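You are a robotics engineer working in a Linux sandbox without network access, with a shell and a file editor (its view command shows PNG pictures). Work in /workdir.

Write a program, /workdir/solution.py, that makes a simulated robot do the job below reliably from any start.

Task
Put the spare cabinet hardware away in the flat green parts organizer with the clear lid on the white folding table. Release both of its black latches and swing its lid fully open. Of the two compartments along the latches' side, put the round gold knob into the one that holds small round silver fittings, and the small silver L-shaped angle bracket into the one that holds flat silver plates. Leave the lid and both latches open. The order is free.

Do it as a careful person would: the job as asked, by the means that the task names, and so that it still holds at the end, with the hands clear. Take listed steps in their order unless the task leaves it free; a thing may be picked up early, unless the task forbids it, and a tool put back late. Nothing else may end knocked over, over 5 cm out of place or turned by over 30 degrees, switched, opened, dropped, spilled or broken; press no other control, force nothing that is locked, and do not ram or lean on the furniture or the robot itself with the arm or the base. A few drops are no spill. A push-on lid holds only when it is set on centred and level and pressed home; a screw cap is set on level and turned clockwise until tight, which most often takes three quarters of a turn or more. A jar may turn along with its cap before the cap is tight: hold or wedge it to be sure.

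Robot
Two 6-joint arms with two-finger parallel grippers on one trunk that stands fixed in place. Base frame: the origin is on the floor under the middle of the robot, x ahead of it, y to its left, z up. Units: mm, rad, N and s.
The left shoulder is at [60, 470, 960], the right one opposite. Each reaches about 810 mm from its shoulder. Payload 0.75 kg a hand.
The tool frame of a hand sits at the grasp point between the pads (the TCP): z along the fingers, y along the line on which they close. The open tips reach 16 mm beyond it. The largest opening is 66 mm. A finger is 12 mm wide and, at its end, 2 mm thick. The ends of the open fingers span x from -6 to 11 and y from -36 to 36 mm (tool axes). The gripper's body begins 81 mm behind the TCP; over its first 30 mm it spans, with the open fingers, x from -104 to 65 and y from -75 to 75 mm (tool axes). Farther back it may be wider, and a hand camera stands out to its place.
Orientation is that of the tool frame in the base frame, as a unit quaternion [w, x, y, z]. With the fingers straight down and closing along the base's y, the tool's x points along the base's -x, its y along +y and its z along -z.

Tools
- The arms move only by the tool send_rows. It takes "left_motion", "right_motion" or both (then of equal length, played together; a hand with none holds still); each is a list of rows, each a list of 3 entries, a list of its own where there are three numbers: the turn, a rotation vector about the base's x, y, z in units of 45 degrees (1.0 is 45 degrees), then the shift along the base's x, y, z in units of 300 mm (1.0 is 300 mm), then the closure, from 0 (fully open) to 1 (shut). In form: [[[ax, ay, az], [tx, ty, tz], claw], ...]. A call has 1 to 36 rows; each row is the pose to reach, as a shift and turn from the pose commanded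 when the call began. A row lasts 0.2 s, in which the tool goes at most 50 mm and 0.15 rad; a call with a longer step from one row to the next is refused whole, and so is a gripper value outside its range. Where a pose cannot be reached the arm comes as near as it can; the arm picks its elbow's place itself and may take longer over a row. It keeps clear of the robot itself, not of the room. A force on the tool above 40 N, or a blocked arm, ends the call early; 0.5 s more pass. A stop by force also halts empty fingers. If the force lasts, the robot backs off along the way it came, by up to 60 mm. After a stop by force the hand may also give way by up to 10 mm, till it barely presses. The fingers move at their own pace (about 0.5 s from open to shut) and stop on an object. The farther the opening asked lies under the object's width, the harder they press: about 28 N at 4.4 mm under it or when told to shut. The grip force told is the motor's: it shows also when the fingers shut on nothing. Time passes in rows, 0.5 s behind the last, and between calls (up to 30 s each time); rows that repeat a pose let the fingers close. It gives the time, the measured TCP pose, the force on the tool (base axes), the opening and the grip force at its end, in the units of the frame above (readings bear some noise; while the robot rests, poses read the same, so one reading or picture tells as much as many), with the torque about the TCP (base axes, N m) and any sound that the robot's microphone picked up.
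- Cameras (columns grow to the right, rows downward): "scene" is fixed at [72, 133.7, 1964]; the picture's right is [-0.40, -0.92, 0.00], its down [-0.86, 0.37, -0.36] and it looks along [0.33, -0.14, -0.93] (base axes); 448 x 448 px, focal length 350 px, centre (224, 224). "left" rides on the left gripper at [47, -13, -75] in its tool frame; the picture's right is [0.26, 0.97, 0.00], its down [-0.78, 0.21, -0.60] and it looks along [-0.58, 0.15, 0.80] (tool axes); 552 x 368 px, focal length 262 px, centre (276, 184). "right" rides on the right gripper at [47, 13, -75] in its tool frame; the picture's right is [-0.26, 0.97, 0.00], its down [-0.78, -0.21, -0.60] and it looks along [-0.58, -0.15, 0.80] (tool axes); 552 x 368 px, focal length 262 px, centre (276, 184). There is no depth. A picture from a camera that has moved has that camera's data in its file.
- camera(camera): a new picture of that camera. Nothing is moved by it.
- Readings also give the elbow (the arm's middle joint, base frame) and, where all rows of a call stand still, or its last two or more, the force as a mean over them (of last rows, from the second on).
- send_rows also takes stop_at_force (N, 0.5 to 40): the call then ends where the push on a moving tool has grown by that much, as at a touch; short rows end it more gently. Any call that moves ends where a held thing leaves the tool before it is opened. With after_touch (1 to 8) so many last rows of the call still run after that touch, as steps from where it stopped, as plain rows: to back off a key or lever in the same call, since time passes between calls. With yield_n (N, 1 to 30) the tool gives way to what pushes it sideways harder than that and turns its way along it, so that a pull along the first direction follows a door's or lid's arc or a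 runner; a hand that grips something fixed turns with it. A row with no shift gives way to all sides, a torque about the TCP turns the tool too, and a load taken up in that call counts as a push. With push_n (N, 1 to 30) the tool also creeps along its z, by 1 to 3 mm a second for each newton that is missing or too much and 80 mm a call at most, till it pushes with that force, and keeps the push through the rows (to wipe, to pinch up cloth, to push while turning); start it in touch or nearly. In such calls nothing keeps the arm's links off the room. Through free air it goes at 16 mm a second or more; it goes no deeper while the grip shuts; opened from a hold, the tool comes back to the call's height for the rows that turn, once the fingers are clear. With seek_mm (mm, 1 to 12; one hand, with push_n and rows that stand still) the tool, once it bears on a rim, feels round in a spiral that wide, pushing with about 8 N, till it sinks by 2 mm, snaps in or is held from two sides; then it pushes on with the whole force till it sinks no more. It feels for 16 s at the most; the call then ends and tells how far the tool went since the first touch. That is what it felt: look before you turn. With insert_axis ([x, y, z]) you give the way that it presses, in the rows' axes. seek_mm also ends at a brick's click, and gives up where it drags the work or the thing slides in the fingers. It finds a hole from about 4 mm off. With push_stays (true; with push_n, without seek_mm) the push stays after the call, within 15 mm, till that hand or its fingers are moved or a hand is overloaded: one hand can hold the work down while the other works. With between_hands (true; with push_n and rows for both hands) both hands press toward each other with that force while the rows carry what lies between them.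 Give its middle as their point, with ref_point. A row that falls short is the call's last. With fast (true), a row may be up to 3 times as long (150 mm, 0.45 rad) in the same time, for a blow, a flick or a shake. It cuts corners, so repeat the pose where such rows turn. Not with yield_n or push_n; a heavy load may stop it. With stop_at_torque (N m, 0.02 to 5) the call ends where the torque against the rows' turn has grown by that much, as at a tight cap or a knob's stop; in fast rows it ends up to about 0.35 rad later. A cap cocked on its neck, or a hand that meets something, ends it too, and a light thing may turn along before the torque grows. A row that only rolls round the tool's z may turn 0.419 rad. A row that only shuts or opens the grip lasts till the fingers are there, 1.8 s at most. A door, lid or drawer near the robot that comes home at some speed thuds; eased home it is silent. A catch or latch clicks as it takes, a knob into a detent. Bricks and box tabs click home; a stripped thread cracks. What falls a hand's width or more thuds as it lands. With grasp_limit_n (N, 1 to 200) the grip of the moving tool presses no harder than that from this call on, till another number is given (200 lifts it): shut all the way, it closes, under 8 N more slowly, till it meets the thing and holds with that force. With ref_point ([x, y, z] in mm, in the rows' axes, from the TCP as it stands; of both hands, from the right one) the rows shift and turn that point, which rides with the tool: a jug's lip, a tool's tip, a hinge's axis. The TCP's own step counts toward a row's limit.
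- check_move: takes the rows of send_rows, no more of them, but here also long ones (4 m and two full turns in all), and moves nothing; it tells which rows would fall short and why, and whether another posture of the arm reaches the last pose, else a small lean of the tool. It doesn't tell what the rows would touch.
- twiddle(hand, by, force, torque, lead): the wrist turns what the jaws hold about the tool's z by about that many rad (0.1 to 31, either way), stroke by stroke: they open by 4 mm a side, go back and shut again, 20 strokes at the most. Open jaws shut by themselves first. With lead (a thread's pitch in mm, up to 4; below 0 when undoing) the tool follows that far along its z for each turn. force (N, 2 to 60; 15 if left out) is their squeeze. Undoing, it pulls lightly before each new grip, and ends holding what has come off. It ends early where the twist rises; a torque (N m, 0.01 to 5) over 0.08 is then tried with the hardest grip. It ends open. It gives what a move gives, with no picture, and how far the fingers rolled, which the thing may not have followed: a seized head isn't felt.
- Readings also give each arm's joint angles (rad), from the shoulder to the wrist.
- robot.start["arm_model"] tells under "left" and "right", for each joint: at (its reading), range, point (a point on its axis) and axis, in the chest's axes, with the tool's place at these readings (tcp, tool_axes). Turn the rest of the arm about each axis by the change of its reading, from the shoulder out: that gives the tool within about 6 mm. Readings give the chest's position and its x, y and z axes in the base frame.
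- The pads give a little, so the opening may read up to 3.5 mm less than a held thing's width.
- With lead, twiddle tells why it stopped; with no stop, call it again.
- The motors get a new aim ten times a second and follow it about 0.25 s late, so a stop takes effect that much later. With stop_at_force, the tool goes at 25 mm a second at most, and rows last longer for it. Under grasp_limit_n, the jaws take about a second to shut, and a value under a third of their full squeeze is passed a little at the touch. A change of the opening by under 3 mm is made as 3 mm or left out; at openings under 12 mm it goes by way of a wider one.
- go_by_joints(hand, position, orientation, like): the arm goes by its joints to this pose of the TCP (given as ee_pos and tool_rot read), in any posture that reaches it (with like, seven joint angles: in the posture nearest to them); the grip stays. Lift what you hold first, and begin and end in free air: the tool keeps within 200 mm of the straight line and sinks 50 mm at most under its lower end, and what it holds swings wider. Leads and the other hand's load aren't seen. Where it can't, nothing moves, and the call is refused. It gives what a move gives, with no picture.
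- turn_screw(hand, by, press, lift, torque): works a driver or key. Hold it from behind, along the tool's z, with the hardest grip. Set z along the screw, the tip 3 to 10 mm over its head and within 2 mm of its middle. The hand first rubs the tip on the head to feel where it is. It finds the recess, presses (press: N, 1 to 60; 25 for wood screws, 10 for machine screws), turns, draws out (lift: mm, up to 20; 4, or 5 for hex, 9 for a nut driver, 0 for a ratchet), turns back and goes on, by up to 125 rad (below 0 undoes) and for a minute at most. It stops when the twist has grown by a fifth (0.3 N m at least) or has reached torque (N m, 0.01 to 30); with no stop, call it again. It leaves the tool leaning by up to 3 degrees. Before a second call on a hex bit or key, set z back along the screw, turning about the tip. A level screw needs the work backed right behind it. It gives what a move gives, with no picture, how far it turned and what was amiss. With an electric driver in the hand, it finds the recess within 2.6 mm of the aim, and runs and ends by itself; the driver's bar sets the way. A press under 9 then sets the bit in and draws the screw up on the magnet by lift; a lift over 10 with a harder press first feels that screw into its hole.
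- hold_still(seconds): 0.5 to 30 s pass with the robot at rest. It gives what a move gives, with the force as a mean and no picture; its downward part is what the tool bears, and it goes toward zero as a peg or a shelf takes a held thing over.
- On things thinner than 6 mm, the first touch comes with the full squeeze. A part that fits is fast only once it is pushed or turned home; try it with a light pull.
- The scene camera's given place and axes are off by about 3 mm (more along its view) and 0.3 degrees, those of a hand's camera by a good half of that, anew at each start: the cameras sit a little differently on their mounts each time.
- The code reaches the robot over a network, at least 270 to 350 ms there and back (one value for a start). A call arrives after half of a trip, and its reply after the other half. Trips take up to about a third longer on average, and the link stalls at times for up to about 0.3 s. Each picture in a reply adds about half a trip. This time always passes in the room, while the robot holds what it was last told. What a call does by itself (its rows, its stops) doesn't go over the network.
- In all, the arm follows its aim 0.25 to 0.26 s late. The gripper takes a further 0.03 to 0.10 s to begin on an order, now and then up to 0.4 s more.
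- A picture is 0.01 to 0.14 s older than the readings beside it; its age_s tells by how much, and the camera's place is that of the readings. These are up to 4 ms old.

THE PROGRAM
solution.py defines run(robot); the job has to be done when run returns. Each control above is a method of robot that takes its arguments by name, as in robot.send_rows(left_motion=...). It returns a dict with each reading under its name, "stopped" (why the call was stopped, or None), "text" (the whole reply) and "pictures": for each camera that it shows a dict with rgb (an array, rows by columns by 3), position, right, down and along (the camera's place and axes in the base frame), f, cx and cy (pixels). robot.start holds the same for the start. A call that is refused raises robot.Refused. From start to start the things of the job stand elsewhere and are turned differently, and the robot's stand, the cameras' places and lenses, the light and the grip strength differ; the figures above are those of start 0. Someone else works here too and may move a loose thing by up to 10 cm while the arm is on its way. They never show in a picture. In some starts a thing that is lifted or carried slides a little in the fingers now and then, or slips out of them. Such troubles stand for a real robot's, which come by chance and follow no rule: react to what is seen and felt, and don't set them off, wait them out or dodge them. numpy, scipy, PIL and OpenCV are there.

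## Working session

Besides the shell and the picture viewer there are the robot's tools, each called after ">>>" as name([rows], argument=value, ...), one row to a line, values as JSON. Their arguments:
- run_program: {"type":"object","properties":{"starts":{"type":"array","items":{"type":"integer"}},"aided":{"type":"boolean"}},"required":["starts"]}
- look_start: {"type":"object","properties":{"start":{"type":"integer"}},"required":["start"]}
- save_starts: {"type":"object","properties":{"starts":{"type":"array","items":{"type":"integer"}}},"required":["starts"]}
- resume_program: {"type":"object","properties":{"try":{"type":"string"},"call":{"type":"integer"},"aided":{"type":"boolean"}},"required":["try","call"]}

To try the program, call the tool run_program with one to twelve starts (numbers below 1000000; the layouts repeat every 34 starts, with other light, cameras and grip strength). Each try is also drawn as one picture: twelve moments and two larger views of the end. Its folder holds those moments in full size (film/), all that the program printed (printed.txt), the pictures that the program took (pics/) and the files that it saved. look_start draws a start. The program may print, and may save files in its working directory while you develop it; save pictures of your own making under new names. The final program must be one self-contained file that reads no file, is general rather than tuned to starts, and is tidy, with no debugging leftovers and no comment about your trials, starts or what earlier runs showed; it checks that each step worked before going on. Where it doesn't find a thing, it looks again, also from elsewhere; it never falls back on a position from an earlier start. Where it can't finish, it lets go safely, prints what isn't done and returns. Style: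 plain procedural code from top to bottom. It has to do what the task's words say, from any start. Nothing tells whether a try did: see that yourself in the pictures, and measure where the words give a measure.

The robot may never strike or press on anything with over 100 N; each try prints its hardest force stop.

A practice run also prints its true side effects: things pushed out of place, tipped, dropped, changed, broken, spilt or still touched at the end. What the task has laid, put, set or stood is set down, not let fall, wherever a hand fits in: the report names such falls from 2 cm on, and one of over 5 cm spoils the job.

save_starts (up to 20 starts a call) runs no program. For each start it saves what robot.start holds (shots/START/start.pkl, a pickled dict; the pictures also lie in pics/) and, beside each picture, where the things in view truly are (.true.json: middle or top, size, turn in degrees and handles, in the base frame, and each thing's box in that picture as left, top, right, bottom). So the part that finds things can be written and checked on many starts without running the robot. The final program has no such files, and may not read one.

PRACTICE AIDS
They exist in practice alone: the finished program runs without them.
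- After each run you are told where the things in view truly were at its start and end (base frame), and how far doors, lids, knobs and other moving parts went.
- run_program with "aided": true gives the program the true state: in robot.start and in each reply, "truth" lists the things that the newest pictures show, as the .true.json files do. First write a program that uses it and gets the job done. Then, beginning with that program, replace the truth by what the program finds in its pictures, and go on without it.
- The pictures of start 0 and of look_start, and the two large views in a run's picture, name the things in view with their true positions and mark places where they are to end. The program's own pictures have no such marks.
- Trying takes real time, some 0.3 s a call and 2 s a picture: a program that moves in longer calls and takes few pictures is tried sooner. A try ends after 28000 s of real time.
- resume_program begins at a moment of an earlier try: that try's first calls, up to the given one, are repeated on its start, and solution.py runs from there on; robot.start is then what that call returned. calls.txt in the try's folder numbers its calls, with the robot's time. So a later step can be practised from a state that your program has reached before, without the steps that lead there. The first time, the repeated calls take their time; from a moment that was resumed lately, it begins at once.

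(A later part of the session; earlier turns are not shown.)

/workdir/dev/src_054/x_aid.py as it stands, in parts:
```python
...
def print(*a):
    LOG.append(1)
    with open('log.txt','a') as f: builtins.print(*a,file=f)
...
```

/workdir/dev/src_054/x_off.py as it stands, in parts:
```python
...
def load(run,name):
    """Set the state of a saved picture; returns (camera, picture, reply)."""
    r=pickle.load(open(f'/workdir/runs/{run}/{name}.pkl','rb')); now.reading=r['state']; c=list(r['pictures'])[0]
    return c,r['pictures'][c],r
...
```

```bash
cd /workdir; cat src/9b_main.py src/x_aid.py dev/e22.py dev/e30.py
```

```text
# ---------------------------------------------------------------- the job

def seen_floor(view, side):
    """Points just over a front compartment's floor that a picture shows past the walls."""
    points = at(*grid(np.arange(20, 131, 2.0), side * np.arange(16, 99, 2.0), [FLOOR + 8]))
    rim = (on_level(view, project(view, points), RIM) - at(74.5, 57 * side, RIM)) @ now.axes
    return points[in_sight(view, points) & np.all(np.abs(rim[:, :2]) < [71, 54], -1)]


def tell_compartments(view):
    """The plates cover much more of their compartment's floor with silver than the round fittings do."""
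    silver = {}
    for side in (-1, 1):
        shine = sample(view.light - 3 * view.green, project(view, seen_floor(view, side)))
        silver[side] = np.percentile(shine, 78) - np.percentile(shine, 45) if len(shine) > 300 else 0
    knob, bracket = now.things
    bracket.side = max(silver, key=silver.get)
    knob.side = -bracket.side
    note('silver', silver[-1], silver[1])


def put_away(thing):
    """Carry a thing to its compartment; where no hand can, look at it closely, and then make it easier to get at."""
    for attempt in range(7):
        thing.cornered = attempt > 2
        carried = carry(thing, lambda: compartment(thing))
        if in_compartment(thing):
            now.things = [other for other in now.things if other is not thing]
            return
        if carried:
            continue
        if attempt == 0:
            peer(thing, thing.spot[:3], 230, [40, 130])
        elif thing.spot[2] == FLOOR:
            draw_out(thing)
        elif attempt % 2:
            clear_away(thing, {})
        else:
            back_off(thing)
    raise Trouble(f"no hand can bring the {thing.name} to its compartment")


def out_of_place(margin=0):
    shift, yaw = offset_to(*(now.home or (now.origin, now.axes)))
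    return bool(norm(shift) > 44 - margin or abs(yaw) > 26 - margin)


def set_back():
    """Slide the organizer back toward where it stood, if it has got too far from there."""
    def costs():
        yield from standing_costs()
        shift, yaw = offset_to(*now.home)
        yield 10 * max(norm(shift) - 34, 0) + 10 * max(abs(yaw) - 20, 0) + abs(offset_to(*present)[1])

    for _ in range(2):
        if now.home is not None:
            track(6)
            note('home', offset_to(*now.home)[0] @ now.axes, offset_to(*now.home)[1])
        if not out_of_place():
            return
        shut_if_ajar()
        present = now.origin, now.axes
        slide(*best_pose(costs), lambda: not out_of_place(3) and lid_gap(now.lid) > 5)


def check_lid():
    """Sliding the organizer may have let its lid sink back."""
    angle = see_lid(12) or see_lid(FULLY_OPEN)
    now.lid = now.lid if angle is None else min(angle, FULLY_OPEN)
    if now.lid < OPEN_ENOUGH:
        raise Trouble("the lid hasn't stayed open")


def get_bearings():
    """Find the organizer and what stands round it, and keep its pose as its home."""
    view = look("scene")
    if not find_organizer(view):
        for hand in HANDS:
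            follow(hand, PARKED[hand][None])
        raise Trouble("the organizer isn't found")
    survey(view, now.beside)
    now.home = now.origin, now.axes


def do_job():
    """Do whatever is left of the job."""
    if now.home is None:
        get_bearings()
    if len(now.things) == 2:
        tell_compartments(track(4))
    if lid_is_shut() and min(now.latch.values()) < 30:
        make_room()
        for side in (1, -1):
            if now.latch[side] < 30:
                open_latch(side)
    if now.lid < OPEN_ENOUGH:
        make_room()
        open_lid()
    view = track(4)
    if len(now.things) == 2:
        tell_compartments(view)
    for thing in now.things:
        find(thing, view)
    for thing in sorted(now.things, key=lambda thing: delivery_cost(thing, other_things(thing), {})):
        put_away(thing)
    for closely in (True, False):
        check_latches(closely)
        set_back()
    check_lid()
    track(4)


def let_go(hand):
    """Set down whatever a hand holds, if it can where it took it; open the fingers and lift them clear."""
    thing = now.loaded[hand]
    if thing:
        with suppress(Trouble):
            travel(hand, thing.taken_from)
        nudge(hand, (TABLE - pose(hand)[0][2]) * Z, stop_at_force=15)
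        lost(thing, hand)
    nudge(hand, rows=3, claw=max(1 - (width(hand) + 16) / 66, 0))
    rise(hand, max(1040 - pose(hand)[0][2], 0))


def left_undone():
    left = [f"the {thing.name} isn't put away" for thing in now.things]
    left += ["a latch isn't open" for angle in now.latch.values() if angle < 35]
    left += ["the lid isn't fully open"] * bool(now.lid < OPEN_ENOUGH)
    return left + ["the organizer isn't back in its place"] * out_of_place()


def set_up(robot):
    now.robot, now.reading = robot, robot.start
    now.offset, now.bias = ({hand: np.zeros(size) for hand in HANDS} for size in (3, 6))
    now.adrift, now.calibrated, now.loaded = (dict.fromkeys(HANDS, value) for value in (False, False, None))
    now.aim, now.claw = {hand: joints(hand) for hand in HANDS}, dict.fromkeys(HANDS, 0.0)
    now.latch, now.lid, now.things, now.table_views = {-1: 0.0, 1: 0.0}, 0.0, loose_things(), {}
    now.origin, now.axes, now.home, now.firmness = 0 * Z, np.eye(3), None, 1.0
    now.random = np.random.default_rng(0)
    now.beside = view_of("left", robot.start["pictures"]["left"])


def run(robot):
    set_up(robot)
    dev_start(robot)
    for step in [do_job] * 4 + [set_back] * 2:
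        try:
            step()
            break
        except Exception as trouble:
            say(f"Setback: {trouble}.")
            dev_trace()
            for hand in HANDS:
                with suppress(robot.Refused):
                    let_go(hand)
    for what in left_undone():
        say(f"Not done: {what}.")
    dev_end()

# ======== dev helpers
import pickle, time
from PIL import Image
np.set_printoptions(precision=1, suppress=True, linewidth=170)
def truth(r,name):
    t=r.get('truth') or []
    if isinstance(t,dict): t=t['things']
    for x in t:
        if x['name']==name: return x
def parts(r):
    return [(x['name'][10:],x.get('now')) if 'now' in x else (x['centre'][:2],x['yaw']) for x in r['truth'] if x['name'].startswith('organizer ') or x['name']=='parts organizer']
def true_org(r):
    l=truth(r,'organizer lid'); a=np.array(l['axis']); u=unit([-a[1],a[0],0])
    o=np.array(l['pivot'])+161*u; o[2]=0
    return o,np.column_stack([u,np.cross(Z,u),Z])
def snap(c,name):
    r=dict(now.robot.camera(camera=c))
    r['state']={k:v for k,v in now.reading.items() if k not in('pictures','text','truth')}
    pickle.dump(r,open(name+'.pkl','wb')); Image.fromarray(r['pictures'][c]['rgb']).save(name+'.png')
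    return r
import builtins
LOG=[]
def print(*a):
    LOG.append(1)
    with open('log.txt','a') as f: builtins.print(*a,file=f)
def say(*a): print(*a); builtins.print(*a)
def begin(robot):
    now.robot, now.reading = robot, robot.start
    now.offset={h:np.zeros(3) for h in HANDS}; now.bias={h:np.zeros(6) for h in HANDS}
    now.aim={h:joints(h) for h in HANDS}; now.claw={h:0. for h in HANDS}; now.adrift={h:False for h in HANDS}; now.edge=260; now.loaded={h:False for h in HANDS}; now.calibrated={h:False for h in HANDS}; now.latch={-1:0.,1:0.}; now.lid=0.; now.cup=now.driver=None
def tell(h,tag=''):
    p,R=pose(h); t=now.reading['text']
    print(tag,h,'t',now.reading['t'],'tip',now.axes.T@(p+R@TIP-now.origin),'F',now.reading[h+'_force'],'w',width(h),now.reading['stopped'] or '', '' if t.startswith('t:') else t.split('t: ')[0], [l for l in t.split('\n') if 'sound' in l] or '')
def note(*a): print('   ',*[('%.2f'%x if isinstance(x,(float,np.floating)) else np.round(np.array(x,float),2).tolist() if isinstance(x,list) else x) for x in a])
def spy(c='left'):
    if 'truth' not in now.robot.start: return
    r=now.robot.camera(camera=c); out=[]
    for x in r['truth']:
        if x['name'].startswith('organizer ') and 'now' in x: out.append('%s %.0f'%(x['name'][10:],x['now']))
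    if truth(r,'organizer lid'):
        o,A=true_org(r); out+=['moved',(o-now.true0[0])@now.true0[1][:,:2],'%.1f'%np.degrees(rotvec(A@now.true0[1].T)[2])]
    print('      TRUE',*out)
def start_up(robot):
    begin(robot)
    if 'truth' in robot.start: now.true0=true_org(robot.start)
    V={c:view_of(c,p) for c,p in robot.start['pictures'].items()}
    find_organizer(V['scene']); survey(V['scene'],V['left'])

def dump_latch(view,side,hand):
    if 'truth' not in now.robot.start: return
    r=now.robot.camera(camera=hand); x=truth(r,'organizer %s latch'%('right' if side>0 else 'left'))
    if x: pickle.dump(dict(view={k:(v.astype('float16') if getattr(v,'size',0)>99 else v) for k,v in vars(view).items()},origin=now.origin,axes=now.axes,side=side,angle=x['now'],latch=dict(now.latch)),open('latch%03d.pkl'%len(LOG),'wb'))

def dump(name,**more):
    pack=lambda v:SimpleNamespace(**{k:(x.astype('float16') if getattr(x,'size',0)>999 else x) for k,x in vars(v).items()})
    st={k:v for k,v in vars(now).items() if k not in('robot','table_views','reading','last_pic')}
    st['reading']={k:v for k,v in now.reading.items() if k not in('pictures','truth')}
    st['table_views']={h:[pack(v) for v in vs] for h,vs in now.table_views.items()}
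    pickle.dump(dict(state=st,**{k:pack(v) if hasattr(v,'light') else v for k,v in more.items()}),open('%s%03d.pkl'%(name,len(LOG)),'wb'))

def dump_spot(view,thing,radius):
    if 'truth' not in now.robot.start or thing.name!='bracket': return
    x=truth(now.last_pic,'angle bracket')
    pickle.dump(dict(view={k:(v.astype('float16') if getattr(v,'size',0)>999 else v) for k,v in vars(view).items()},origin=now.origin,axes=now.axes,edge=now.edge,spot=thing.spot,levels=thing.levels,radius=radius,true=x),open('spot%03d.pkl'%len(LOG),'wb'))

def dev_trace():
    import traceback; print(traceback.format_exc()[-700:])

def dev_start(robot):
    if 'truth' in robot.start: now.true0=true_org(robot.start)
    pickle.dump(robot.start,open('start.pkl','wb'))
    class Wrap:
        def __getattr__(s,k): return getattr(robot,k)
        def camera(s,**k): now.last_pic=robot.camera(**k); return now.last_pic
    now.robot=Wrap(); now.last_pic=robot.start
def dev_end():
    spy('scene'); say('cpu %.0f t %.0f'%(time.process_time(),now.reading['t']))
_run=run
def run(robot):
    try: _run(robot)
    except Exception:
        import traceback; say(traceback.format_exc())

def dev_start(robot):
    if 'truth' in robot.start: now.true0=true_org(robot.start)
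    pickle.dump(robot.start,open('start.pkl','wb'))
    class Wrap:
        def __getattr__(s,k): return getattr(robot,k)
        def camera(s,**k): now.last_pic=robot.camera(**k); return now.last_pic
    now.robot=Wrap(); now.last_pic=robot.start
def dev_end():
    spy('scene'); say('cpu %.0f t %.0f'%(time.process_time(),now.reading['t']))
_run=run
def run(robot):
    try: _run(robot)
    except Exception:
        import traceback; say(traceback.format_exc())

def do_job():
    get_bearings()
    make_room()
    for side in (1,-1): open_latch(side)
def set_back(): pass
def clear_away(*a): pass
```

```bash
cd /workdir; ./mk e30; cat dev/lg.sh; cat src/x_off.py; sed -n 355,356p src/1_core.py; sed -n 1,35p src/2_see.py
```

```text
#!/bin/bash
# lg.sh run [grep -v pattern]
for d in /workdir/runs/$1_start*; do echo "== ${d##*start}"; grep -Ev "${2:-zzz}" $d/log.txt | sed -E 's/ (left|right) t [0-9.]+//; s/left latch/L/; s/right latch/R/; s/ +/ /g; s/\(the readings.*//' | cut -c1-${3:-150} | awk '/^ TRUE/{printf " |%s", substr($0,6); next}{printf "\n%s",$0}'; echo; done
import json
print=builtins.print
def layout(i):
    class Rb: start=pickle.load(open(f'/workdir/shots/{i}/start.pkl','rb'))
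    begin(Rb)
    r={'truth':json.load(open(f'/workdir/shots/{i}/pics/000_scene.true.json'))['things']}
    now.origin,now.axes=true_org(r); now.latch={-1:0.,1:0.}; now.lid=0
    d=truth(r,'impact driver')
    now.driver=None
    if d: now.driver=np.array(d['centre'][:2]+[TABLE,np.radians(d['yaw'])])
    else: now.driver=np.array({4:[430,-200],6:[380,-150],12:[380,-50],18:[430,-100]}.get(i%34,[0,0])+[TABLE,.1745])
    r0={'truth':json.load(open(f'/workdir/shots/{i%34}/pics/000_scene.true.json'))['things']}
    if not d and truth(r0,'impact driver'): d=truth(r0,'impact driver'); now.driver=np.array(d['centre'][:2]+[TABLE,np.radians(d['yaw'])])
    now.cup=np.array(truth(r0,'green parts cup')['centre'][:2]+[TABLE,0.]); now.edge=now.cup[0]-76
    return r

def load(run,name):
    """Set the state of a saved picture; returns (camera, picture, reply)."""
    r=pickle.load(open(f'/workdir/runs/{run}/{name}.pkl','rb')); now.reading=r['state']; c=list(r['pictures'])[0]
    return c,r['pictures'][c],r
def draw(view,marks,pts=None,s=2,extra=None):
    im=rgb_of(view); im=cv2.resize(im,None,fx=s,fy=s,interpolation=cv2.INTER_CUBIC)
    px=project(view,marks.points if pts is None else pts)
    for p,k in zip(px,marks.kind): cv2.circle(im,tuple(np.round(((p+.5)*s-.5)*8).astype(int).tolist()),7,[(255,0,0),(255,0,255),(0,0,255),(255,255,0),(255,0,0)][k],-1,shift=3)
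    if extra: cv2.putText(im,extra,(5,20),0,0.6,(255,255,0),2)
    return im
def sheet(ims,cols,out='/workdir/dev/m.png',scale=1):
    h=max(i.shape[0] for i in ims); w=max(i.shape[1] for i in ims); W=np.zeros((h*((len(ims)+cols-1)//cols),w*cols,3),'uint8')
    for k,i in enumerate(ims): W[k//cols*h:k//cols*h+i.shape[0],k%cols*w:k%cols*w+i.shape[1]]=i
    Image.fromarray(cv2.resize(W,None,fx=scale,fy=scale,interpolation=cv2.INTER_AREA)).save(out)

def rgb_of(view):
    g=view.light+view.green*2/3; m=view.light-view.green/3
    return np.clip(np.exp(np.stack([m+view.warm/2,g,m-view.warm/2],-1))*230-20,0,255).astype('uint8')
def wrap(a): return (a+180)%360-180
def true_things(r):
    k,b=loose_things()
    for t,n in((k,'brass cabinet knob'),(b,'angle bracket')):
        x=truth(r,n); t.spot=np.array(x['centre'][:2]+[TABLE,np.radians(x['yaw'])])
    k.side,b.side=1,-1
    return [k,b]
def load_pic(run,name,width_=66):
    """State from a run's own picture (hand camera): joints by IK of the pose as read."""
    hand=name.split('_')[1]; j=json.load(open(f'/workdir/runs/{run}/pics/{name}.json'))
    j=j.get('camera',j) if isinstance(j.get('camera'),dict) else j
    pic={k:np.array(j[k]) if isinstance(j[k],list) else j[k] for k in j}; pic['rgb']=np.array(Image.open(f'/workdir/runs/{run}/pics/{name}.png').convert('RGB'))
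    return hand,pic

def undump(f):
    import os
    d=pickle.load(open(f,'rb')); un=lambda v:SimpleNamespace(**{k:(x.astype('float32') if getattr(x,'size',0)>999 else x) for k,x in vars(v).items()})
    class Rb: start=pickle.load(open(os.path.dirname(f)+'/start.pkl','rb'))
    vars(now).update(d['state']); now.robot=Rb; now.table_views={h:[un(v) for v in vs] for h,vs in now.table_views.items()}
    return {k:un(v) if hasattr(v,'light') else v for k,v in d.items()}
def dump(*a,**k): pass
def dump_spot(*a): pass
    dump('route', hand=hand, goal=goal, opening=opening, boxes=boxes)
    raise Trouble(f"the {hand} arm has no clear way")


# ---------------------------------------------------------------- pictures

def mount(hand):
    """Place and axes of a hand's camera in its tool frame."""
    picture = now.robot.start["pictures"][hand]
    p = np.array(now.robot.start[hand + "_ee_pos"])
    R = Rotation.from_quat(np.roll(now.robot.start[hand + "_tool_rot"], -1)).as_matrix()
    return R.T @ (picture["position"] - p), R.T @ camera_axes(picture)


def camera_axes(picture):
    return Rotation.from_matrix(np.column_stack([picture[k] for k in ("right", "down", "along")])).as_matrix()


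def view_of(camera, picture):
    """A picture with its camera, the pixels that no arm covers, and its tints against the white table."""
    arms = {hand: body(hand, joints(hand), width(hand)) for hand in HANDS}
    if camera == "scene":
        eye, axes = np.array(picture["position"]), camera_axes(picture)
    else:
        (p, R), (place, axes) = pose(camera), mount(camera)
        eye, axes = p + R @ place, R @ axes
        arms[camera] = arms[camera][0][:FINGERS], arms[camera][1][:FINGERS] - 8
    logs = np.log(picture["rgb"].astype(np.float32) + 20)
    view = SimpleNamespace(eye=eye, axes=axes, f=picture["f"], size=np.array(logs.shape[1::-1]),
                           centre=np.array([picture["cx"], picture["cy"]]) - 0.5, close=camera != "scene")
    pixels = np.stack(np.meshgrid(*(np.arange(1.5, n, 4) for n in view.size)), -1)
    centres, radii = (np.concatenate(part) for part in zip(*arms.values()))
    along = rays(view, pixels) @ (centres - eye).T
    clear = ~np.any((norm(centres - eye) ** 2 - along ** 2 < (radii + 10) ** 2) & (along > 0), -1)
    view.clear = cv2.resize(clear.astype(np.float32), view.size.tolist())
    on_table = clear & np.all(np.abs(on_level(view, pixels, TABLE)[..., :2] - [480, 0]) < [200, 500], -1)
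    colours = sample(logs, pixels[on_table if on_table.sum() > 200 else clear])
```

>>> run_program(starts=[2055,2056,2061,2062,2063], aided=true)

```text
start 2055: the program ran to its end; ended at 134 s after 80 calls; force stops 0; side effects: none; picture: runs/056_start2055/film.png
truly, at the start (base frame, mm): organizer left latch middle [268.0, 3.0, 957.0], turned to 0.0 degrees (shut 0.0, open 60.0); organizer right latch middle [233.0, -122.0, 957.0], turned to 0.0 degrees (shut 0.0, open 60.0); organizer lid middle [402.0, -102.0, 970.0], turned to -0.0 degrees (shut 0.0, open 105.0); brass cabinet knob middle [291.0, 154.0, 893.0], turned -67.0 degrees; organizer's front right compartment top [315.0, -137.0, 884.0], turned -104.0 degrees; angle bracket middle [264.0, 217.0, 900.0], turned 174.0 degrees; organizer's front left compartment top [346.0, -27.0, 884.0], turned -104.0 degrees; impact driver middle [380.0, -350.0, 1018.0], turned 10.0 degrees; impact driver chuck middle [459.0, -336.0, 1071.0], turned to 0.0 degrees (shut 0.0, open 360.0); green parts cup middle [320.0, 410.0, 935.0], turned -90.0 degrees; lid middle [550.0, -540.0, 1120.0], turned -90.0 degrees; cam fitting middle [305.0, 425.0, 890.0], turned -95.0 degrees; cam fitting middle [335.0, 425.0, 890.0], turned -93.0 degrees; cam fitting middle [304.0, 396.0, 890.0], turned -88.0 degrees; twist drill bit middle [300.0, -520.0, 884.0], turned -90.0 degrees; cam fitting middle [336.0, 394.0, 890.0], turned -93.0 degrees
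truly, at the end (base frame, mm): organizer left latch middle [252.0, 1.0, 941.0], turned to 60.0 degrees (shut 0.0, open 60.0); organizer right latch middle [219.0, -125.0, 941.0], turned to 60.0 degrees (shut 0.0, open 60.0); organizer lid middle [415.0, -108.0, 970.0], turned to -0.0 degrees (shut 0.0, open 105.0); brass cabinet knob middle [291.0, 154.0, 893.0], turned -67.0 degrees; organizer's front right compartment top [329.0, -145.0, 884.0], turned -103.0 degrees; angle bracket middle [264.0, 217.0, 900.0], turned 174.0 degrees; hinge mounting plate middle [333.0, -2.0, 889.0], turned -105.0 degrees; hinge mounting plate middle [322.0, -50.0, 889.0], turned -103.0 degrees; hinge mounting plate middle [394.0, -18.0, 889.0], turned -99.0 degrees; hinge mounting plate middle [382.0, -66.0, 889.0], turned -106.0 degrees; cam fitting middle [292.0, -160.0, 890.0], turned -107.0 degrees; cam fitting middle [363.0, -129.0, 890.0], turned -109.0 degrees; parts organizer middle [413.0, -108.0, 916.0], turned -105.0 degrees; door damper middle [476.0, -60.0, 891.0], turned -101.0 degrees; fluted dowel middle [454.0, -154.0, 889.0], turned -100.0 degrees; fluted dowel middle [441.0, -199.0, 889.0], turned -108.0 degrees
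truly, parts that move: organizer left latch turns from 0 (shut) to 60 (open) degrees: 0 at the start, 0 to 60 on the way, 60 at the end; organizer right latch turns from 0 (shut) to 60 (open) degrees: 0 at the start, 0 to 60 on the way, 60 at the end; organizer lid turns from 0 (shut) to 105 (open) degrees: -0 at the start, -0 to -0 on the way, -0 at the end; impact driver chuck turns from 0 (shut) to 360 (open) degrees: 0 at the start, 0 to 0 on the way, 0 at the end; impact driver battery release catch turns from 0 (shut) to 14 (open) degrees: -0 at the start, -0 to -0 on the way, -0 at the end
Not done: the knob isn't put away.
Not done: the bracket isn't put away.
Not done: the lid isn't fully open.
cpu 43 t 132

start 2056: the program ran to its end; ended at 190 s after 118 calls; force stops 0; side effects: none; picture: runs/056_start2056/film.png
truly, at the start (base frame, mm): organizer left latch middle [571.0, 92.0, 957.0], turned to 0.0 degrees (shut 0.0, open 60.0); organizer right latch middle [441.0, 82.0, 957.0], turned to 0.0 degrees (shut 0.0, open 60.0); organizer lid middle [519.0, -70.0, 970.0], turned to -0.0 degrees (shut 0.0, open 105.0); brass cabinet knob middle [437.0, 180.0, 893.0], turned -3.0 degrees; organizer's front right compartment top [456.0, -1.0, 884.0], turned -173.0 degrees; angle bracket middle [488.0, 138.0, 900.0], turned 66.0 degrees; impact driver middle [480.0, -350.0, 1018.0], turned 10.0 degrees; impact driver direction switch middle [491.0, -352.0, 1039.0], slid to 0.0 (shut 0.0, open 7.0); green parts cup middle [420.0, 410.0, 935.0], turned -90.0 degrees; twist drill bit middle [400.0, -520.0, 884.0], turned -90.0 degrees; cam fitting middle [435.0, 425.0, 890.0], turned -93.0 degrees; impact driver chuck middle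 [559.0, -336.0, 1071.0], turned to 0.0 degrees (shut 0.0, open 360.0); carpenter pencil middle [417.0, 330.0, 883.0], turned 0.0 degrees; impact driver battery middle [485.0, -349.0, 908.0], turned 10.0 degrees; plinth clip pack middle [500.0, 540.0, 896.0], turned 0.0 degrees; impact driver battery release catch middle [544.0, -339.0, 908.0], turned to -0.0 degrees (shut 0.0, open 14.0)
truly, at the end (base frame, mm): organizer left latch middle [563.0, 142.0, 941.0], turned to 60.0 degrees (shut 0.0, open 60.0); organizer right latch middle [433.0, 136.0, 941.0], turned to 60.0 degrees (shut 0.0, open 60.0); organizer lid middle [506.0, -47.0, 970.0], turned to -0.0 degrees (shut 0.0, open 105.0); brass cabinet knob middle [437.0, 180.0, 893.0], turned -3.0 degrees; organizer's front right compartment top [446.0, 25.0, 884.0], turned -175.0 degrees; angle bracket middle [488.0, 138.0, 900.0], turned 66.0 degrees; hinge mounting plate middle [535.0, 59.0, 889.0], turned -176.0 degrees; hinge mounting plate middle [584.0, 61.0, 889.0], turned -178.0 degrees; cam fitting middle [467.0, 57.0, 890.0], turned -172.0 degrees; hinge mounting plate middle [537.0, -4.0, 889.0], turned -179.0 degrees; hinge mounting plate middle [586.0, -2.0, 889.0], turned -173.0 degrees; cam fitting middle [470.0, -3.0, 890.0], turned 179.0 degrees; hinge leaflet middle [620.0, 205.0, 880.0], its own corners [[534.0, 240.0, 880.0], [561.0, 134.0, 880.0], [706.0, 170.0, 880.0], [679.0, 276.0, 881.0]], 100% lying open; cam fitting middle [420.0, 57.0, 890.0], turned -179.0 degrees; parts organizer middle [506.0, -44.0, 916.0], turned -177.0 degrees; cam fitting middle [421.0, -5.0, 890.0], turned -177.0 degrees
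truly, parts that move: organizer left latch turns from 0 (shut) to 60 (open) degrees: 0 at the start, 0 to 60 on the way, 60 at the end; organizer right latch turns from 0 (shut) to 60 (open) degrees: 0 at the start, 0 to 60 on the way, 60 at the end; organizer lid turns from 0 (shut) to 105 (open) degrees: -0 at the start, -0 to -0 on the way, -0 at the end; impact driver direction switch slides from 0 (shut) to 7 (open) mm: 0 at the start, 0 to 0 on the way, 0 at the end; impact driver chuck turns from 0 (shut) to 360 (open) degrees: 0 at the start, 0 to 0 on the way, 0 at the end; impact driver battery release catch turns from 0 (shut) to 14 (open) degrees: -0 at the start, -0 to -0 on the way, -0 at the end
Not done: the knob isn't put away.
Not done: the bracket isn't put away.
Not done: the lid isn't fully open.
cpu 44 t 187

start 2061: the program ran to its end; ended at 195 s after 129 calls; force stops 0; side effects: none; picture: runs/056_start2061/film.png
truly, at the start (base frame, mm): organizer left latch middle [556.0, 70.0, 957.0], turned to 0.0 degrees (shut 0.0, open 60.0); organizer right latch middle [426.0, 79.0, 957.0], turned to 0.0 degrees (shut 0.0, open 60.0); organizer lid middle [480.0, -83.0, 970.0], turned to -0.0 degrees (shut 0.0, open 105.0); brass cabinet knob middle [513.0, 168.0, 893.0], turned -27.0 degrees; organizer's front right compartment top [428.0, -5.0, 884.0], turned 178.0 degrees; angle bracket middle [454.0, 129.0, 900.0], turned -143.0 degrees; organizer's front left compartment top [542.0, -13.0, 884.0], turned 178.0 degrees; impact driver middle [480.0, -350.0, 1018.0], turned 10.0 degrees; impact driver direction switch middle [491.0, -352.0, 1039.0], slid to 0.0 (shut 0.0, open 7.0); green parts cup middle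 [420.0, 410.0, 935.0], turned -90.0 degrees; cam fitting middle [405.0, 425.0, 890.0], turned -95.0 degrees; twist drill bit middle [400.0, -520.0, 884.0], turned -90.0 degrees; cam fitting middle [404.0, 396.0, 890.0], turned -88.0 degrees; cam fitting middle [435.0, 425.0, 890.0], turned -93.0 degrees; impact driver chuck middle [559.0, -336.0, 1071.0], turned to 0.0 degrees (shut 0.0, open 360.0); cam fitting middle [436.0, 394.0, 890.0], turned -93.0 degrees
truly, at the end (base frame, mm): organizer left latch middle [498.0, 140.0, 941.0], turned to 60.0 degrees (shut 0.0, open 60.0); organizer right latch middle [374.0, 101.0, 941.0], turned to 60.0 degrees (shut 0.0, open 60.0); organizer lid middle [491.0, -57.0, 970.0], turned to -0.0 degrees (shut 0.0, open 105.0); brass cabinet knob middle [513.0, 168.0, 893.0], turned -27.0 degrees; organizer's front right compartment top [415.0, -3.0, 884.0], turned -161.0 degrees; angle bracket middle [454.0, 129.0, 900.0], turned -143.0 degrees; organizer's front left compartment top [524.0, 31.0, 884.0], turned -161.0 degrees; hinge mounting plate middle [491.0, 57.0, 889.0], turned -162.0 degrees; hinge mounting plate middle [539.0, 70.0, 889.0], turned -164.0 degrees; cam fitting middle [426.0, 37.0, 890.0], turned -158.0 degrees; hinge mounting plate middle [509.0, -4.0, 889.0], turned -165.0 degrees; hinge mounting plate middle [556.0, 10.0, 889.0], turned -159.0 degrees; cup hinge middle [450.0, 250.0, 888.0], turned -30.0 degrees; cam fitting middle [380.0, 25.0, 890.0], turned -164.0 degrees; cam fitting middle [444.0, -21.0, 890.0], turned -166.0 degrees; hinge leaflet middle [620.0, 205.0, 880.0], its own corners [[534.0, 240.0, 880.0], [561.0, 134.0, 880.0], [706.0, 170.0, 880.0], [679.0, 276.0, 881.0]], 100%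 lying open
truly, parts that move: organizer left latch turns from 0 (shut) to 60 (open) degrees: 0 at the start, 0 to 60 on the way, 60 at the end; organizer right latch turns from 0 (shut) to 60 (open) degrees: 0 at the start, 0 to 60 on the way, 60 at the end; organizer lid turns from 0 (shut) to 105 (open) degrees: -0 at the start, -0 to -0 on the way, -0 at the end; impact driver direction switch slides from 0 (shut) to 7 (open) mm: 0 at the start, 0 to 0 on the way, 0 at the end; impact driver chuck turns from 0 (shut) to 360 (open) degrees: 0 at the start, 0 to 0 on the way, 0 at the end; impact driver battery release catch turns from 0 (shut) to 14 (open) degrees: -0 at the start, -0 to -0 on the way, -0 at the end
Not done: the knob isn't put away.
Not done: the bracket isn't put away.
Not done: the lid isn't fully open.
cpu 44 t 193

start 2062: the program ran to its end; ended at 208 s after 129 calls; force stops 1, the hardest at 40 N; side effects: none; picture: runs/056_start2062/film.png
truly, at the start (base frame, mm): organizer left latch middle [459.0, -210.0, 957.0], turned to 0.0 degrees (shut 0.0, open 60.0); organizer right latch middle [588.0, -192.0, 957.0], turned to 0.0 degrees (shut 0.0, open 60.0); organizer lid middle [501.0, -45.0, 970.0], turned to -0.0 degrees (shut 0.0, open 105.0); brass cabinet knob middle [544.0, 229.0, 893.0], turned -97.0 degrees; angle bracket middle [431.0, 207.0, 900.0], turned -24.0 degrees; organizer's front left compartment top [455.0, -126.0, 884.0], turned 10.0 degrees; green parts cup middle [470.0, 460.0, 935.0], turned -90.0 degrees; impact driver middle [530.0, -300.0, 1018.0], turned 10.0 degrees; twist drill bit middle [450.0, -470.0, 884.0], turned -90.0 degrees; cam fitting middle [485.0, 475.0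, 890.0], turned -93.0 degrees; cam fitting middle [486.0, 444.0, 890.0], turned -93.0 degrees; carpenter pencil middle [467.0, 380.0, 883.0], turned 0.0 degrees; impact driver chuck middle [609.0, -286.0, 1071.0], turned to 0.0 degrees (shut 0.0, open 360.0); cup hinge middle [500.0, 300.0, 888.0], turned -30.0 degrees; impact driver battery middle [535.0, -299.0, 908.0], turned 10.0 degrees; plinth clip pack middle [550.0, 590.0, 896.0], turned 0.0 degrees
truly, at the end (base frame, mm): organizer left latch middle [368.0, -191.0, 941.0], turned to 60.0 degrees (shut 0.0, open 60.0); organizer right latch middle [492.0, -229.0, 941.0], turned to 60.0 degrees (shut 0.0, open 60.0); organizer lid middle [485.0, -33.0, 970.0], turned to -0.0 degrees (shut 0.0, open 105.0); brass cabinet knob middle [544.0, 229.0, 893.0], turned -97.0 degrees; organizer's front right compartment top [517.0, -121.0, 884.0], turned -15.0 degrees; angle bracket middle [431.0, 207.0, 900.0], turned -24.0 degrees; organizer's front left compartment top [408.0, -87.0, 884.0], turned -15.0 degrees; hinge mounting plate middle [373.0, -113.0, 889.0], turned -19.0 degrees; hinge mounting plate middle [421.0, -126.0, 889.0], turned -15.0 degrees; cam fitting middle [486.0, -143.0, 890.0], turned -12.0 degrees; impact driver middle [530.0, -300.0, 1018.0], turned 10.0 degrees; hinge mounting plate middle [392.0, -53.0, 889.0], turned -12.0 degrees; hinge mounting plate middle [439.0, -65.0, 889.0], turned -19.0 degrees; impact driver direction switch middle [541.0, -302.0, 1039.0], slid to -0.0 (shut 0.0, open 7.0); impact driver trigger middle [563.0, -294.0, 1025.0], slid to -0.0 (shut 0.0, open 8.0); cam fitting middle [531.0, -157.0, 890.0], turned -19.0 degrees
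truly, parts that move: organizer left latch turns from 0 (shut) to 60 (open) degrees: 0 at the start, 0 to 60 on the way, 60 at the end; organizer right latch turns from 0 (shut) to 60 (open) degrees: 0 at the start, 0 to 60 on the way, 60 at the end; organizer lid turns from 0 (shut) to 105 (open) degrees: -0 at the start, -0 to -0 on the way, -0 at the end; impact driver chuck turns from 0 (shut) to 360 (open) degrees: 0 at the start, 0 to 0 on the way, 0 at the end; impact driver battery release catch turns from 0 (shut) to 14 (open) degrees: -0 at the start, -0 to -0 on the way, -0 at the end; impact driver direction switch slides from 0 (shut) to 7 (open) mm: 0 at the start, 0 to 0 on the way, -0 at the end; impact driver trigger slides from 0 (shut) to 8 (open) mm: -0 at the start, -0 to -0 on the way, -0 at the end
Not done: the knob isn't put away.
Not done: the bracket isn't put away.
Not done: the lid isn't fully open.
cpu 35 t 205

start 2063: the program ran to its end; ended at 573 s after 292 calls; force stops 10, the hardest at 64 N; side effects: water bottle tipped; spade bit on the floor; impact driver was pushed out of place; spade bit was pushed out of place; organizer was pushed out of place; blue drill was pushed out of place; picture: runs/056_start2063/film.png
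truly, at the start (base frame, mm): organizer left latch middle [209.0, -91.0, 957.0], turned to 0.0 degrees (shut 0.0, open 60.0); organizer right latch middle [223.0, -220.0, 957.0], turned to 0.0 degrees (shut 0.0, open 60.0); organizer lid middle [373.0, -138.0, 970.0], turned to -0.0 degrees (shut 0.0, open 105.0); brass cabinet knob middle [407.0, 74.0, 893.0], turned -51.0 degrees; organizer's front right compartment top [306.0, -203.0, 884.0], turned -82.0 degrees; angle bracket middle [273.0, 60.0, 900.0], turned -145.0 degrees; organizer's front left compartment top [293.0, -90.0, 884.0], turned -82.0 degrees; impact driver middle [380.0, -450.0, 1018.0], turned 10.0 degrees; impact driver chuck middle [459.0, -436.0, 1071.0], turned to 0.0 degrees (shut 0.0, open 360.0); impact driver battery middle [385.0, -449.0, 908.0], turned 10.0 degrees; green parts cup middle [320.0, 310.0, 935.0], turned -90.0 degrees; plinth clip pack middle [400.0, 440.0, 896.0], turned 0.0 degrees; impact driver battery release catch middle [444.0, -439.0, 908.0], turned to -0.0 degrees (shut 0.0, open 14.0); cam fitting middle [305.0, 325.0, 890.0], turned -95.0 degrees; lid middle [550.0, -640.0, 1120.0], turned -90.0 degrees; cam fitting middle [335.0, 325.0, 890.0], turned -93.0 degrees
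truly, at the end (base frame, mm): organizer right latch middle [246.0, -638.0, 970.0], turned to 55.1 degrees (shut 0.0, open 60.0); organizer lid middle [362.0, -479.0, 987.0], turned to -0.0 degrees (shut 0.0, open 105.0); brass cabinet knob middle [407.0, 74.0, 893.0], turned -51.0 degrees; organizer's front right compartment top [339.0, -578.0, 910.0], turned -55.0 degrees; angle bracket middle [273.0, 60.0, 900.0], turned -145.0 degrees; organizer's front left compartment top [277.0, -484.0, 893.0], turned -55.0 degrees; impact driver battery release catch middle [235.0, -615.0, 918.0], turned to -0.0 degrees (shut 0.0, open 14.0); impact driver battery middle [225.0, -674.0, 918.0], turned 81.0 degrees; hinge mounting plate middle [278.0, -492.0, 899.0], turned -57.0 degrees; parts organizer middle [365.0, -487.0, 933.0], turned -57.0 degrees; cam fitting middle [383.0, -525.0, 913.0], turned -55.0 degrees; cam fitting middle [390.0, -537.0, 915.0], turned -8.0 degrees; cam fitting middle [398.0, -553.0, 918.0], turned -57.0 degrees; hinge mounting plate middle [252.0, -456.0, 893.0], turned -51.0 degrees; cam fitting middle [406.0, -566.0, 920.0], turned -68.0 degrees; hinge mounting plate middle [321.0, -463.0, 899.0], turned -57.0 degrees
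truly, parts that move: organizer left latch turns from 0 (shut) to 60 (open) degrees: 0 at the start, 0 to 60 on the way, 60 at the end; organizer right latch turns from 0 (shut) to 60 (open) degrees: 0 at the start, 0 to 60 on the way, 55.1 at the end; organizer lid turns from 0 (shut) to 105 (open) degrees: -0 at the start, -0 to -0 on the way, -0 at the end; impact driver chuck turns from 0 (shut) to 360 (open) degrees: 0 at the start, -0.6 to 6 on the way, 4.6 at the end; impact driver battery release catch turns from 0 (shut) to 14 (open) degrees: -0 at the start, -0 to -0 on the way, -0 at the end; impact driver direction switch slides from 0 (shut) to 7 (open) mm: -0 at the start, -0 to -0 on the way, -0 at the end; impact driver trigger slides from 0 (shut) to 8 (open) mm: -0 at the start, -0 to -0 on the way, -0 at the end
Setback: a latch can't be seen.
Setback: a latch doesn't open.
Setback: a latch can't be seen.
Setback: a latch can't be seen.
Not done: the knob isn't put away.
Not done: the bracket isn't put away.
Not done: a latch isn't open.
Not done: the lid isn't fully open.
cpu 94 t 572
```

```bash
cd /workdir; sed -E 's/ (left|right) t ([0-9.]+)/ \1 \2/; s/left latch/L/; s/right latch/R/; s/ +/ /g; s/\(the readings.*//' runs/056_start2063/log.txt | cut -c1-190 | head -130
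```

```text
 above 0.35 [-1.1 0. -0.2 -0.4]
 above 0.73 [ 0.5 0.3 -0.3 -0.8]
 organizer 39341.05 [0.35, 0.73]
 above 0.69 [ 0.1 -0.1 0.1 -0.8]
 above 0.65 [ 0. -0. -0. -0.6]
 above 0.68 [ 0. -0. 0. -0.8]
 spot knob [414.7 76. 880. 0.1] 395.15 
 spot bracket [278.7 61.2 880. 3.7] 710.97 
 best pose 38.86 [-0.4 0.7 0. ] 0.14
 slide left [0. 0. 0.] 0.00
 spread 1 right 2.51 7.00
 sight right [0.75] [-0.4 -0.3 -0.2 0.6 -0.5 1.1 0.1 -0.2 0.4 -0. 0. 0.1]
 sight right [0.69] [-0.1 0. 0. -0.1 -0.2 0.1 0. -0.1 -0.1 -0.2 0.4 0. ]
set 7.3 right 29.2 tip [129.6 65.3 981.3] F [1.5, 0.4, 7.5] w 13.3 
pressed 6.7 right 31.5 tip [129.9 65.4 976.9] F [-0.7, -2.4, 16.0] w 12.8 
open 6.4 right 33.0 tip [132.5 64.4 978.1] F [7.9, 5.4, 22.0] w 24.8 
open 5.7 right 34.4 tip [137.6 63.8 978.5] F [10.2, 8.4, 21.4] w 37.0 
open 5.0 right 35.8 tip [143.5 64.1 978.9] F [13.5, 10.7, 20.6] w 48.4 
 TRUE L 0 R 27 lid -0 moved [-3.2 -1.7] 0.0
eased right 37.3 tip [148.9 65.6 979.3] F [-0.8, -3.6, -1.0] w 47.8 
eased right 38.3 tip [152.3 67.2 983.1] F [-5.4, -6.6, -6.8] w 47.8 
shut 7.0 right 40.4 tip [170. 64.1 988. ] F [10.4, 12.0, 1.2] w 0.0 
 TRUE L 0 R 27 lid -0 moved [-2.2 -1.8] 0.0
 sight right [0.72, 0.71, 0.67] [-0. -0.1 -0.1 -0. -0.2 0.1 -0. -0. 0. 0.2 0.2 0.2]
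 angles 1 [0.38, 0.39, 0.42, 0.46, 0.55, 0.6, 0.82, 0.81, 0.59, 0.66]
 latch 1 30.00
 spread 1 right 1.78 7.00
 sight right [0.7] [-0. -0.2 -0.1 0. 0.2 -0. 0. -0. 0.3 -0.1 0.1 -0.1]
in right 51.1 tip [165.6 64.7 964.9] F [2.6, 1.4, 7.3] w 0.0 
pried right 52.6 tip [175. 66.1 964.5] F [6.1, 8.7, -0.5] w 24.0 
 TRUE L 0 R 59 lid -0 moved [-8.6 -3.5] 0.6
 TRUE L 0 R 59 lid -0 moved [-8.6 -3.5] 0.6
 sight right [0.68, 0.77, 0.83] [ 0. -0.1 0. 0.6 0.4 0.1 -0.1 -0.1 0.2 0.4 0.3 0.2]
 angles 1 [0.89, 0.82, 0.76, 0.68, 0.65, 0.65, 0.61, 0.53, 0.43, 0.47]
 latch 1 60.00
 spread -1 right 4.96 7.00
 sight right [0.67] [ 0.1 -0.1 -0.1 -0.2 0. -0.1 0. 0.1 0.2 -0.1 -0.6 0.1]
set 6.9 right 71.5 tip [129.3 -65.1 978.4] F [4.0, 6.5, 12.7] w 13.1 
pressed 6.5 right 73.8 tip [129. -64.9 978.8] F [4.0, 4.3, 19.6] w 12.8 
open 6.1 right 75.2 tip [128.9 -65.7 979.7] F [9.9, 10.2, 22.5] w 23.3 
open 5.5 right 76.6 tip [135.8 -66.9 979.4] F [9.9, 14.8, 23.5] w 38.4 
open 3.9 right 78.2 tip [138.8 -66.4 979.3] F [10.0, 17.2, 22.3] w 45.6 
 TRUE L 22 R 59 lid -0 moved [-9.7 -4.4] 0.6
eased right 79.6 tip [140.5 -64.7 979.3] F [-1.1, -8.6, -2.0] w 44.9 
eased right 80.7 tip [142.3 -64. 984.2] F [-1.3, -9.7, -6.3] w 45.8 
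shut 7.1 right 82.8 tip [166.7 -66.9 981.3] F [11.1, 17.4, 3.0] w 0.0 
 TRUE L 27 R 59 lid -0 moved [ 2.2 -5.7] 0.6
 sight right [0.11, 0.05, 0.06, 0.07, 0.04] [ 0.3 0. 0. 0.5 -0. -0.1 -0.3 0.1 -0. 1.4 -0.6 0.1]
 above 0.24 [ 0.7 1.3 -0.8 0. ]
 above 0.20 [ 0.7 -0.1 -1.3 0. ]
 above 0.22 [-0.4 1.7 0.8 -0. ]
 above 0.30 [-0.3 1. -2.1 -0. ]
 above 0.91 [-0.5 -0.5 0.1 0. ]
 organizer 45202.59 [0.3, 0.91]
 lid angle 0.00 0 0.00 0
 sight right [0.16, 0.05, 0.0, 0.16, 0.16] [ 0.6 0.1 -0. 1.1 -0.4 -0.1 0.3 0.4 -0.1 -1.4 -2. -1.8]
 above 0.90 [-1.2 -2.3 -0.9 0.1]
 sight right [0.15, 0.09, 0.09, 0.15, 0.15] [ 0.4 0.1 0.1 0.6 0.1 -0.2 0.1 0.3 -0.1 -0.4 -1.5 -1.3]
 above 0.90 [ 0. 0.1 -0. -0. ]
Setback: a latch can't be seen.
Traceback (most recent call last):
 File "solution.py", line 2178, in run
 step()
 ~~~~^^
 File "solution.py", line 2276, in do_job
 for side in (1,-1): open_latch(side)
 ~~~~~~~~~~^^^^^^
 File "solution.py", line 1162, in open_latch
 see_latch(plan, side, 45)
 ~~~~~~~~~^^^^^^^^^^^^^^^^
 File "solution.py", line 1071, in see_latch
 raise Trouble("a latch can't be seen")
<run_path>.Trouble: a latch can't be seen

 above 0.49 [-1.1 -0.5 -0.1 0. ]
 above 0.88 [-0.6 -0.7 0. 0. ]
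 organizer 40273.64 [0.49, 0.88]
 above 0.90 [-0.1 0.1 -0.1 -0. ]
 spot knob [414.7 76. 880. 0.1] 395.44 
 spot bracket [278.5 61.5 880. 3.7] 685.02 
 best pose 94.65 [-26.6 17.9 0. ] -28.00
 slide left [-25.5 17.8 0. ] -27.88
 leg [-22.9 16. -54.5]
drag right 133.8 tip [ -95. -84. 1020.3] F [8.3, -0.2, 17.5] w 0.0 
dragged right 137.1 tip [-145.5 -19.2 1015.6] F [11.8, -5.4, 11.6] w 0.0 
 above -0.02 [-0. 0. -0. -0.]
 above 0.61 [ 2.2 -0. 0.6 0.1]
 above 0.67 [ 2.3 1.3 0.1 -0. ]
 TRUE L 60 R 60 lid -0 moved [-31.9 289.6] 35.8
 slide left [ -21.1 -123.6 0. ] -10.32
 leg [-11.8 -69. -12.6]
drag right 149.7 tip [ 6. -85.6 1037.8] F [1.0, 0.4, 12.3] w 0.0 
dragged right 153.9 tip [ -14.7 -151.1 1039.5] F [23.5, 5.3, 18.4] w 0.0 
 above 0.65 [ 2.1 1.7 0.4 -0.2]
 above 0.67 [ 0.9 0.7 0.2 -0. ]
 above 0.67 [0.4 0.3 0.1 0. ]
 TRUE L 60 R 60 lid -0 moved [ 12. 304.9] 32.6
 slide left [ -4.8 -77.7 0. ] -7.28
 leg [ -4.3 -69.9 -14.3]
drag right 165.9 tip [ 27.2 -89.3 1035. ] F [-1.2, 1.0, 12.7] w 0.0 
dragged right 170.4 tip [ 13. -162.6 1041. ] F [23.8, 0.6, 21.1] w 0.0 
 above 0.84 [ 1.3 -0. -0.7 0. ]
 TRUE L 60 R 60 lid -0 moved [ 57.7 333.1] 23.5
 slide left [ -6. -17.1 0. ] 1.61
 leg [ -6. -17.1 3.5]
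drag right 181.8 tip [ -45.8 -88.7 1038.7] F [-2.4, 1.7, 8.4] w 0.0 
dragged right 184.8 tip [ -50.7 -106.6 1037.5] F [15.9, 12.2, 19.1] w 0.0 
 above 0.84 [ 2.4 0.6 0.1 -0.1]
 TRUE L 60 R 60 lid -0 moved [ 56.6 335.9] 25.9
 slide left [ -6.6 -18.4 0. ] 0.13
 leg [ -6.6 -18.4 0.3]
drag right 196.2 tip [ -23.9 -57.9 1027.3] F [-2.2, 0.4, 12.9] w 0.0 
dragged right 199.3 tip [ -31.2 -74.9 1028. ] F [22.7, 4.9, 20.8] w 0.0 
 above 0.76 [ 0.4 0.5 1.3 -0.1]
 TRUE L 60 R 60 lid -0 moved [ 74.7 335.8] 29.7
 slide left [ 2. -4.9 0. ] -3.04
 leg [ 2. -4.9 -6.6]
drag right 210.6 tip [125.6 -89.7 953.8] F [1.8, -1.0, 6.6] w 0.0 
dragged right 213.4 tip [121.4 -98.7 945.1] F [24.6, -4.0, 17.6] w 0.0 
 above 0.76 [ 0. 0.3 0.3 -0. ]
 TRUE L 60 R 60 lid -0 moved [ 79.1 334.7] 26.9
 slide left [ 2.9 -0.3 0. ] -1.31
 spread 1 right 4.04 7.00
 sight right [0.17, 0.16, 0.14] [ 0.1 -0.1 -0. 0.3 0.2 0.3 -0.1 0.2 0.1 0.3 -1. 0.5]
 above 0.77 [-0. 0. -0.1 -0. ]
 spread 1 right 4.80 7.00
 sight right [0.11, 0.11, 0.15] [ 0.2 -0.2 -0. 0.2 0.3 0.2 -0.1 0.2 0.2 0.3 -1.1 0.2]
 above 0.78 [-0. 0. 0.1 -0.1]
 spread 1 right 7.57 8.60
 sight right [0.16, 0.17, 0.16] [ 0.1 -0.1 -0. 0.4 0.2 0.4 -0.1 0.2 0.1 0.3 -1.2 0.8]
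```

View /workdir/runs/056_start2063/film.png

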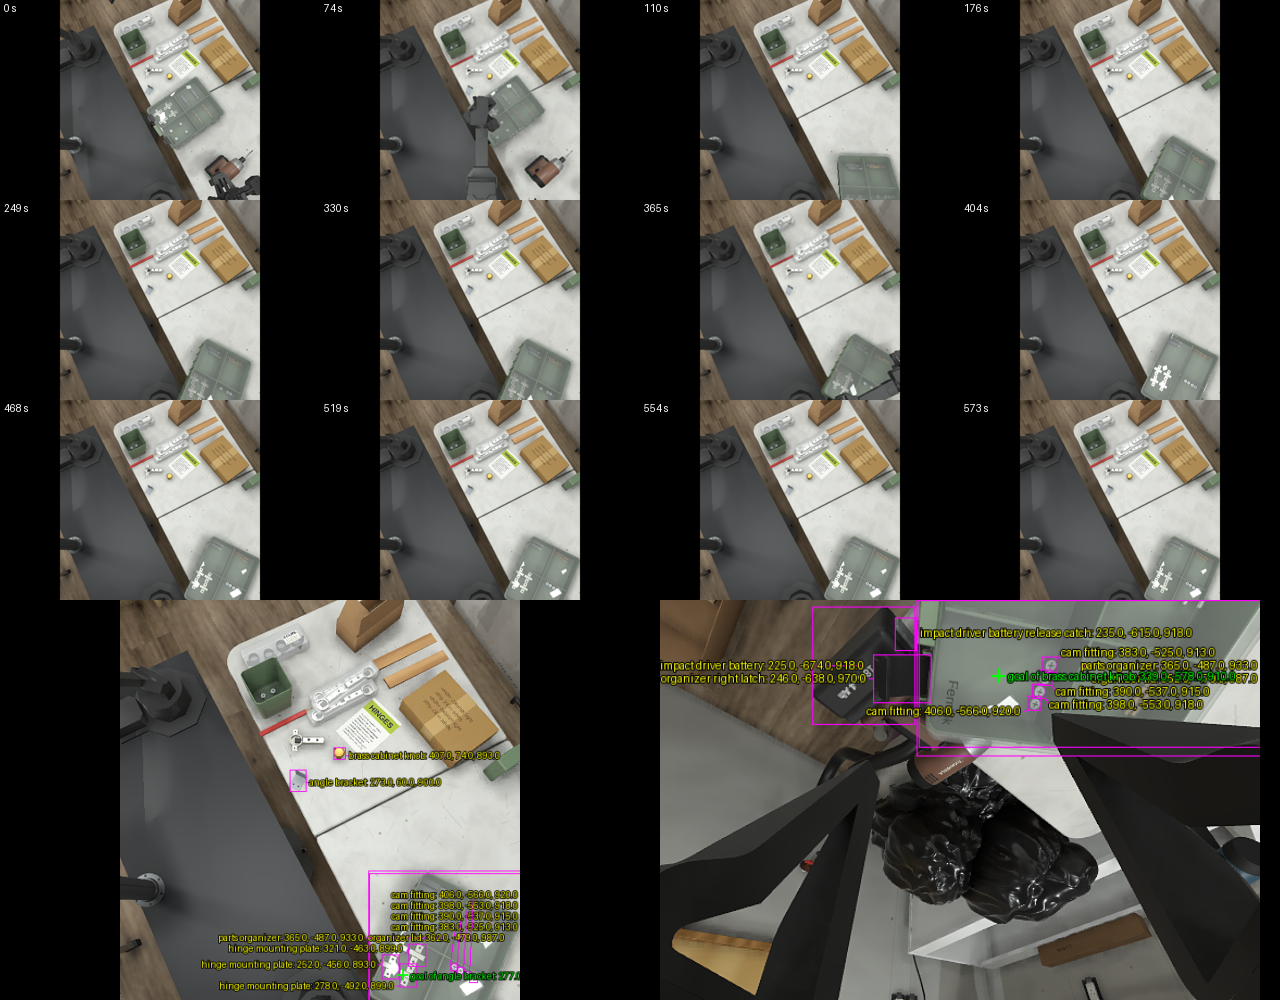

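```bash
cd /workdir; sed -n 45,72p runs/056_start2063/calls.txt | cut -c1-260; ls runs/056_start2063/pics | head -60 | tr '\n' ' '; ls runs/056_start2063; cat dev/sheet.py
```

```text
45 78.2 s send_rows
46 78.5 s camera
47 79.6 s send_rows
48 80.7 s send_rows
49 82.8 s send_rows
50 84.0 s send_rows
51 85.0 s go_by_joints
52 85.4 s camera
53 87.2 s send_rows
54 87.5 s camera
55 92.8 s send_rows
56 93.1 s camera
57 97.2 s send_rows
58 97.5 s camera
59 101.6 s send_rows
60 101.9 s camera
61 104.9 s send_rows
62 105.2 s camera
63 109.3 s send_rows
64 109.7 s camera
65 111.5 s send_rows
66 112.6 s go_by_joints
67 114.1 s send_rows
68 115.2 s go_by_joints
69 115.5 s camera
70 117.2 s camera
71 130.4 s send_rows
72 131.7 s send_rows
000_left.json 000_left.png 000_right.json 000_right.png 000_scene.json 000_scene.png 001_scene.json 001_scene.png 005_scene.json 005_scene.png 008_right.json 008_right.png 010_right.json 010_right.png 018_right.json 018_right.png 025_right.json 025_right.png 027_right.json 027_right.png 028_right.json 028_right.png 031_right.json 031_right.png 036_right.json 036_right.png 040_right.json 040_right.png 043_right.json 043_right.png 044_right.json 044_right.png 047_right.json 047_right.png 056_right.json 056_right.png 064_right.json 064_right.png 066_right.json 066_right.png 069_scene.json 069_scene.png 071_right.json 071_right.png 074_scene.json 074_scene.png 076_right.json 076_right.png 079_scene.json 079_scene.png 084_scene.json 084_scene.png 085_scene.json 085_scene.png 095_scene.json 095_scene.png 096_scene.json 096_scene.png 106_scene.json 106_scene.png calls.txt
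film
film.png
latch025.pkl
latch034.pkl
log.txt
pics
printed.txt
solution.py
spot008.pkl
spot067.pkl
spot153.pkl
spot208.pkl
start.pkl
import sys
from PIL import Image, ImageDraw
d=sys.argv[1]; names=sys.argv[2:]
W,H=400,290; cols=4
S=Image.new('RGB',(W*cols,H*((len(names)+cols-1)//cols)))
for i,n in enumerate(names):
    im=Image.open(f'{d}/pics/{n}.png').convert('RGB')
    if 'scene' in n: im=im.crop((90,110,390,328))
    im=im.resize((W,int(W*im.height/im.width)),Image.LANCZOS)
    ImageDraw.Draw(im).text((3,3),n,fill=(255,255,0)); S.paste(im,(W*(i%cols),H*(i//cols)))
S.save('/workdir/dev/sheet0.png')
```

```bash
cd /workdir; python dev/sheet.py runs/056_start2063 044_right 047_right 056_right 064_right 066_right 069_scene 071_right 074_scene; for n in 056_right 064_right 066_right; do python -c "
import json;j=json.load(open('runs/056_start2063/pics/$n.json'));print('$n',{k:j[k] for k in j if k in('position','along','t','age_s')} or j)"; done
```

```text
056_right {'position': [248.1, -40.8, 1061.1], 'along': [-0.0973, -0.6199, -0.7786], 'age_s': 0.044}
064_right {'position': [225.0, -39.1, 1121.7], 'along': [-0.1483, -0.6584, -0.7378], 'age_s': 0.044}
066_right {'position': [224.0, -40.8, 1102.1], 'along': [-0.1443, -0.6543, -0.7423], 'age_s': 0.024}
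```

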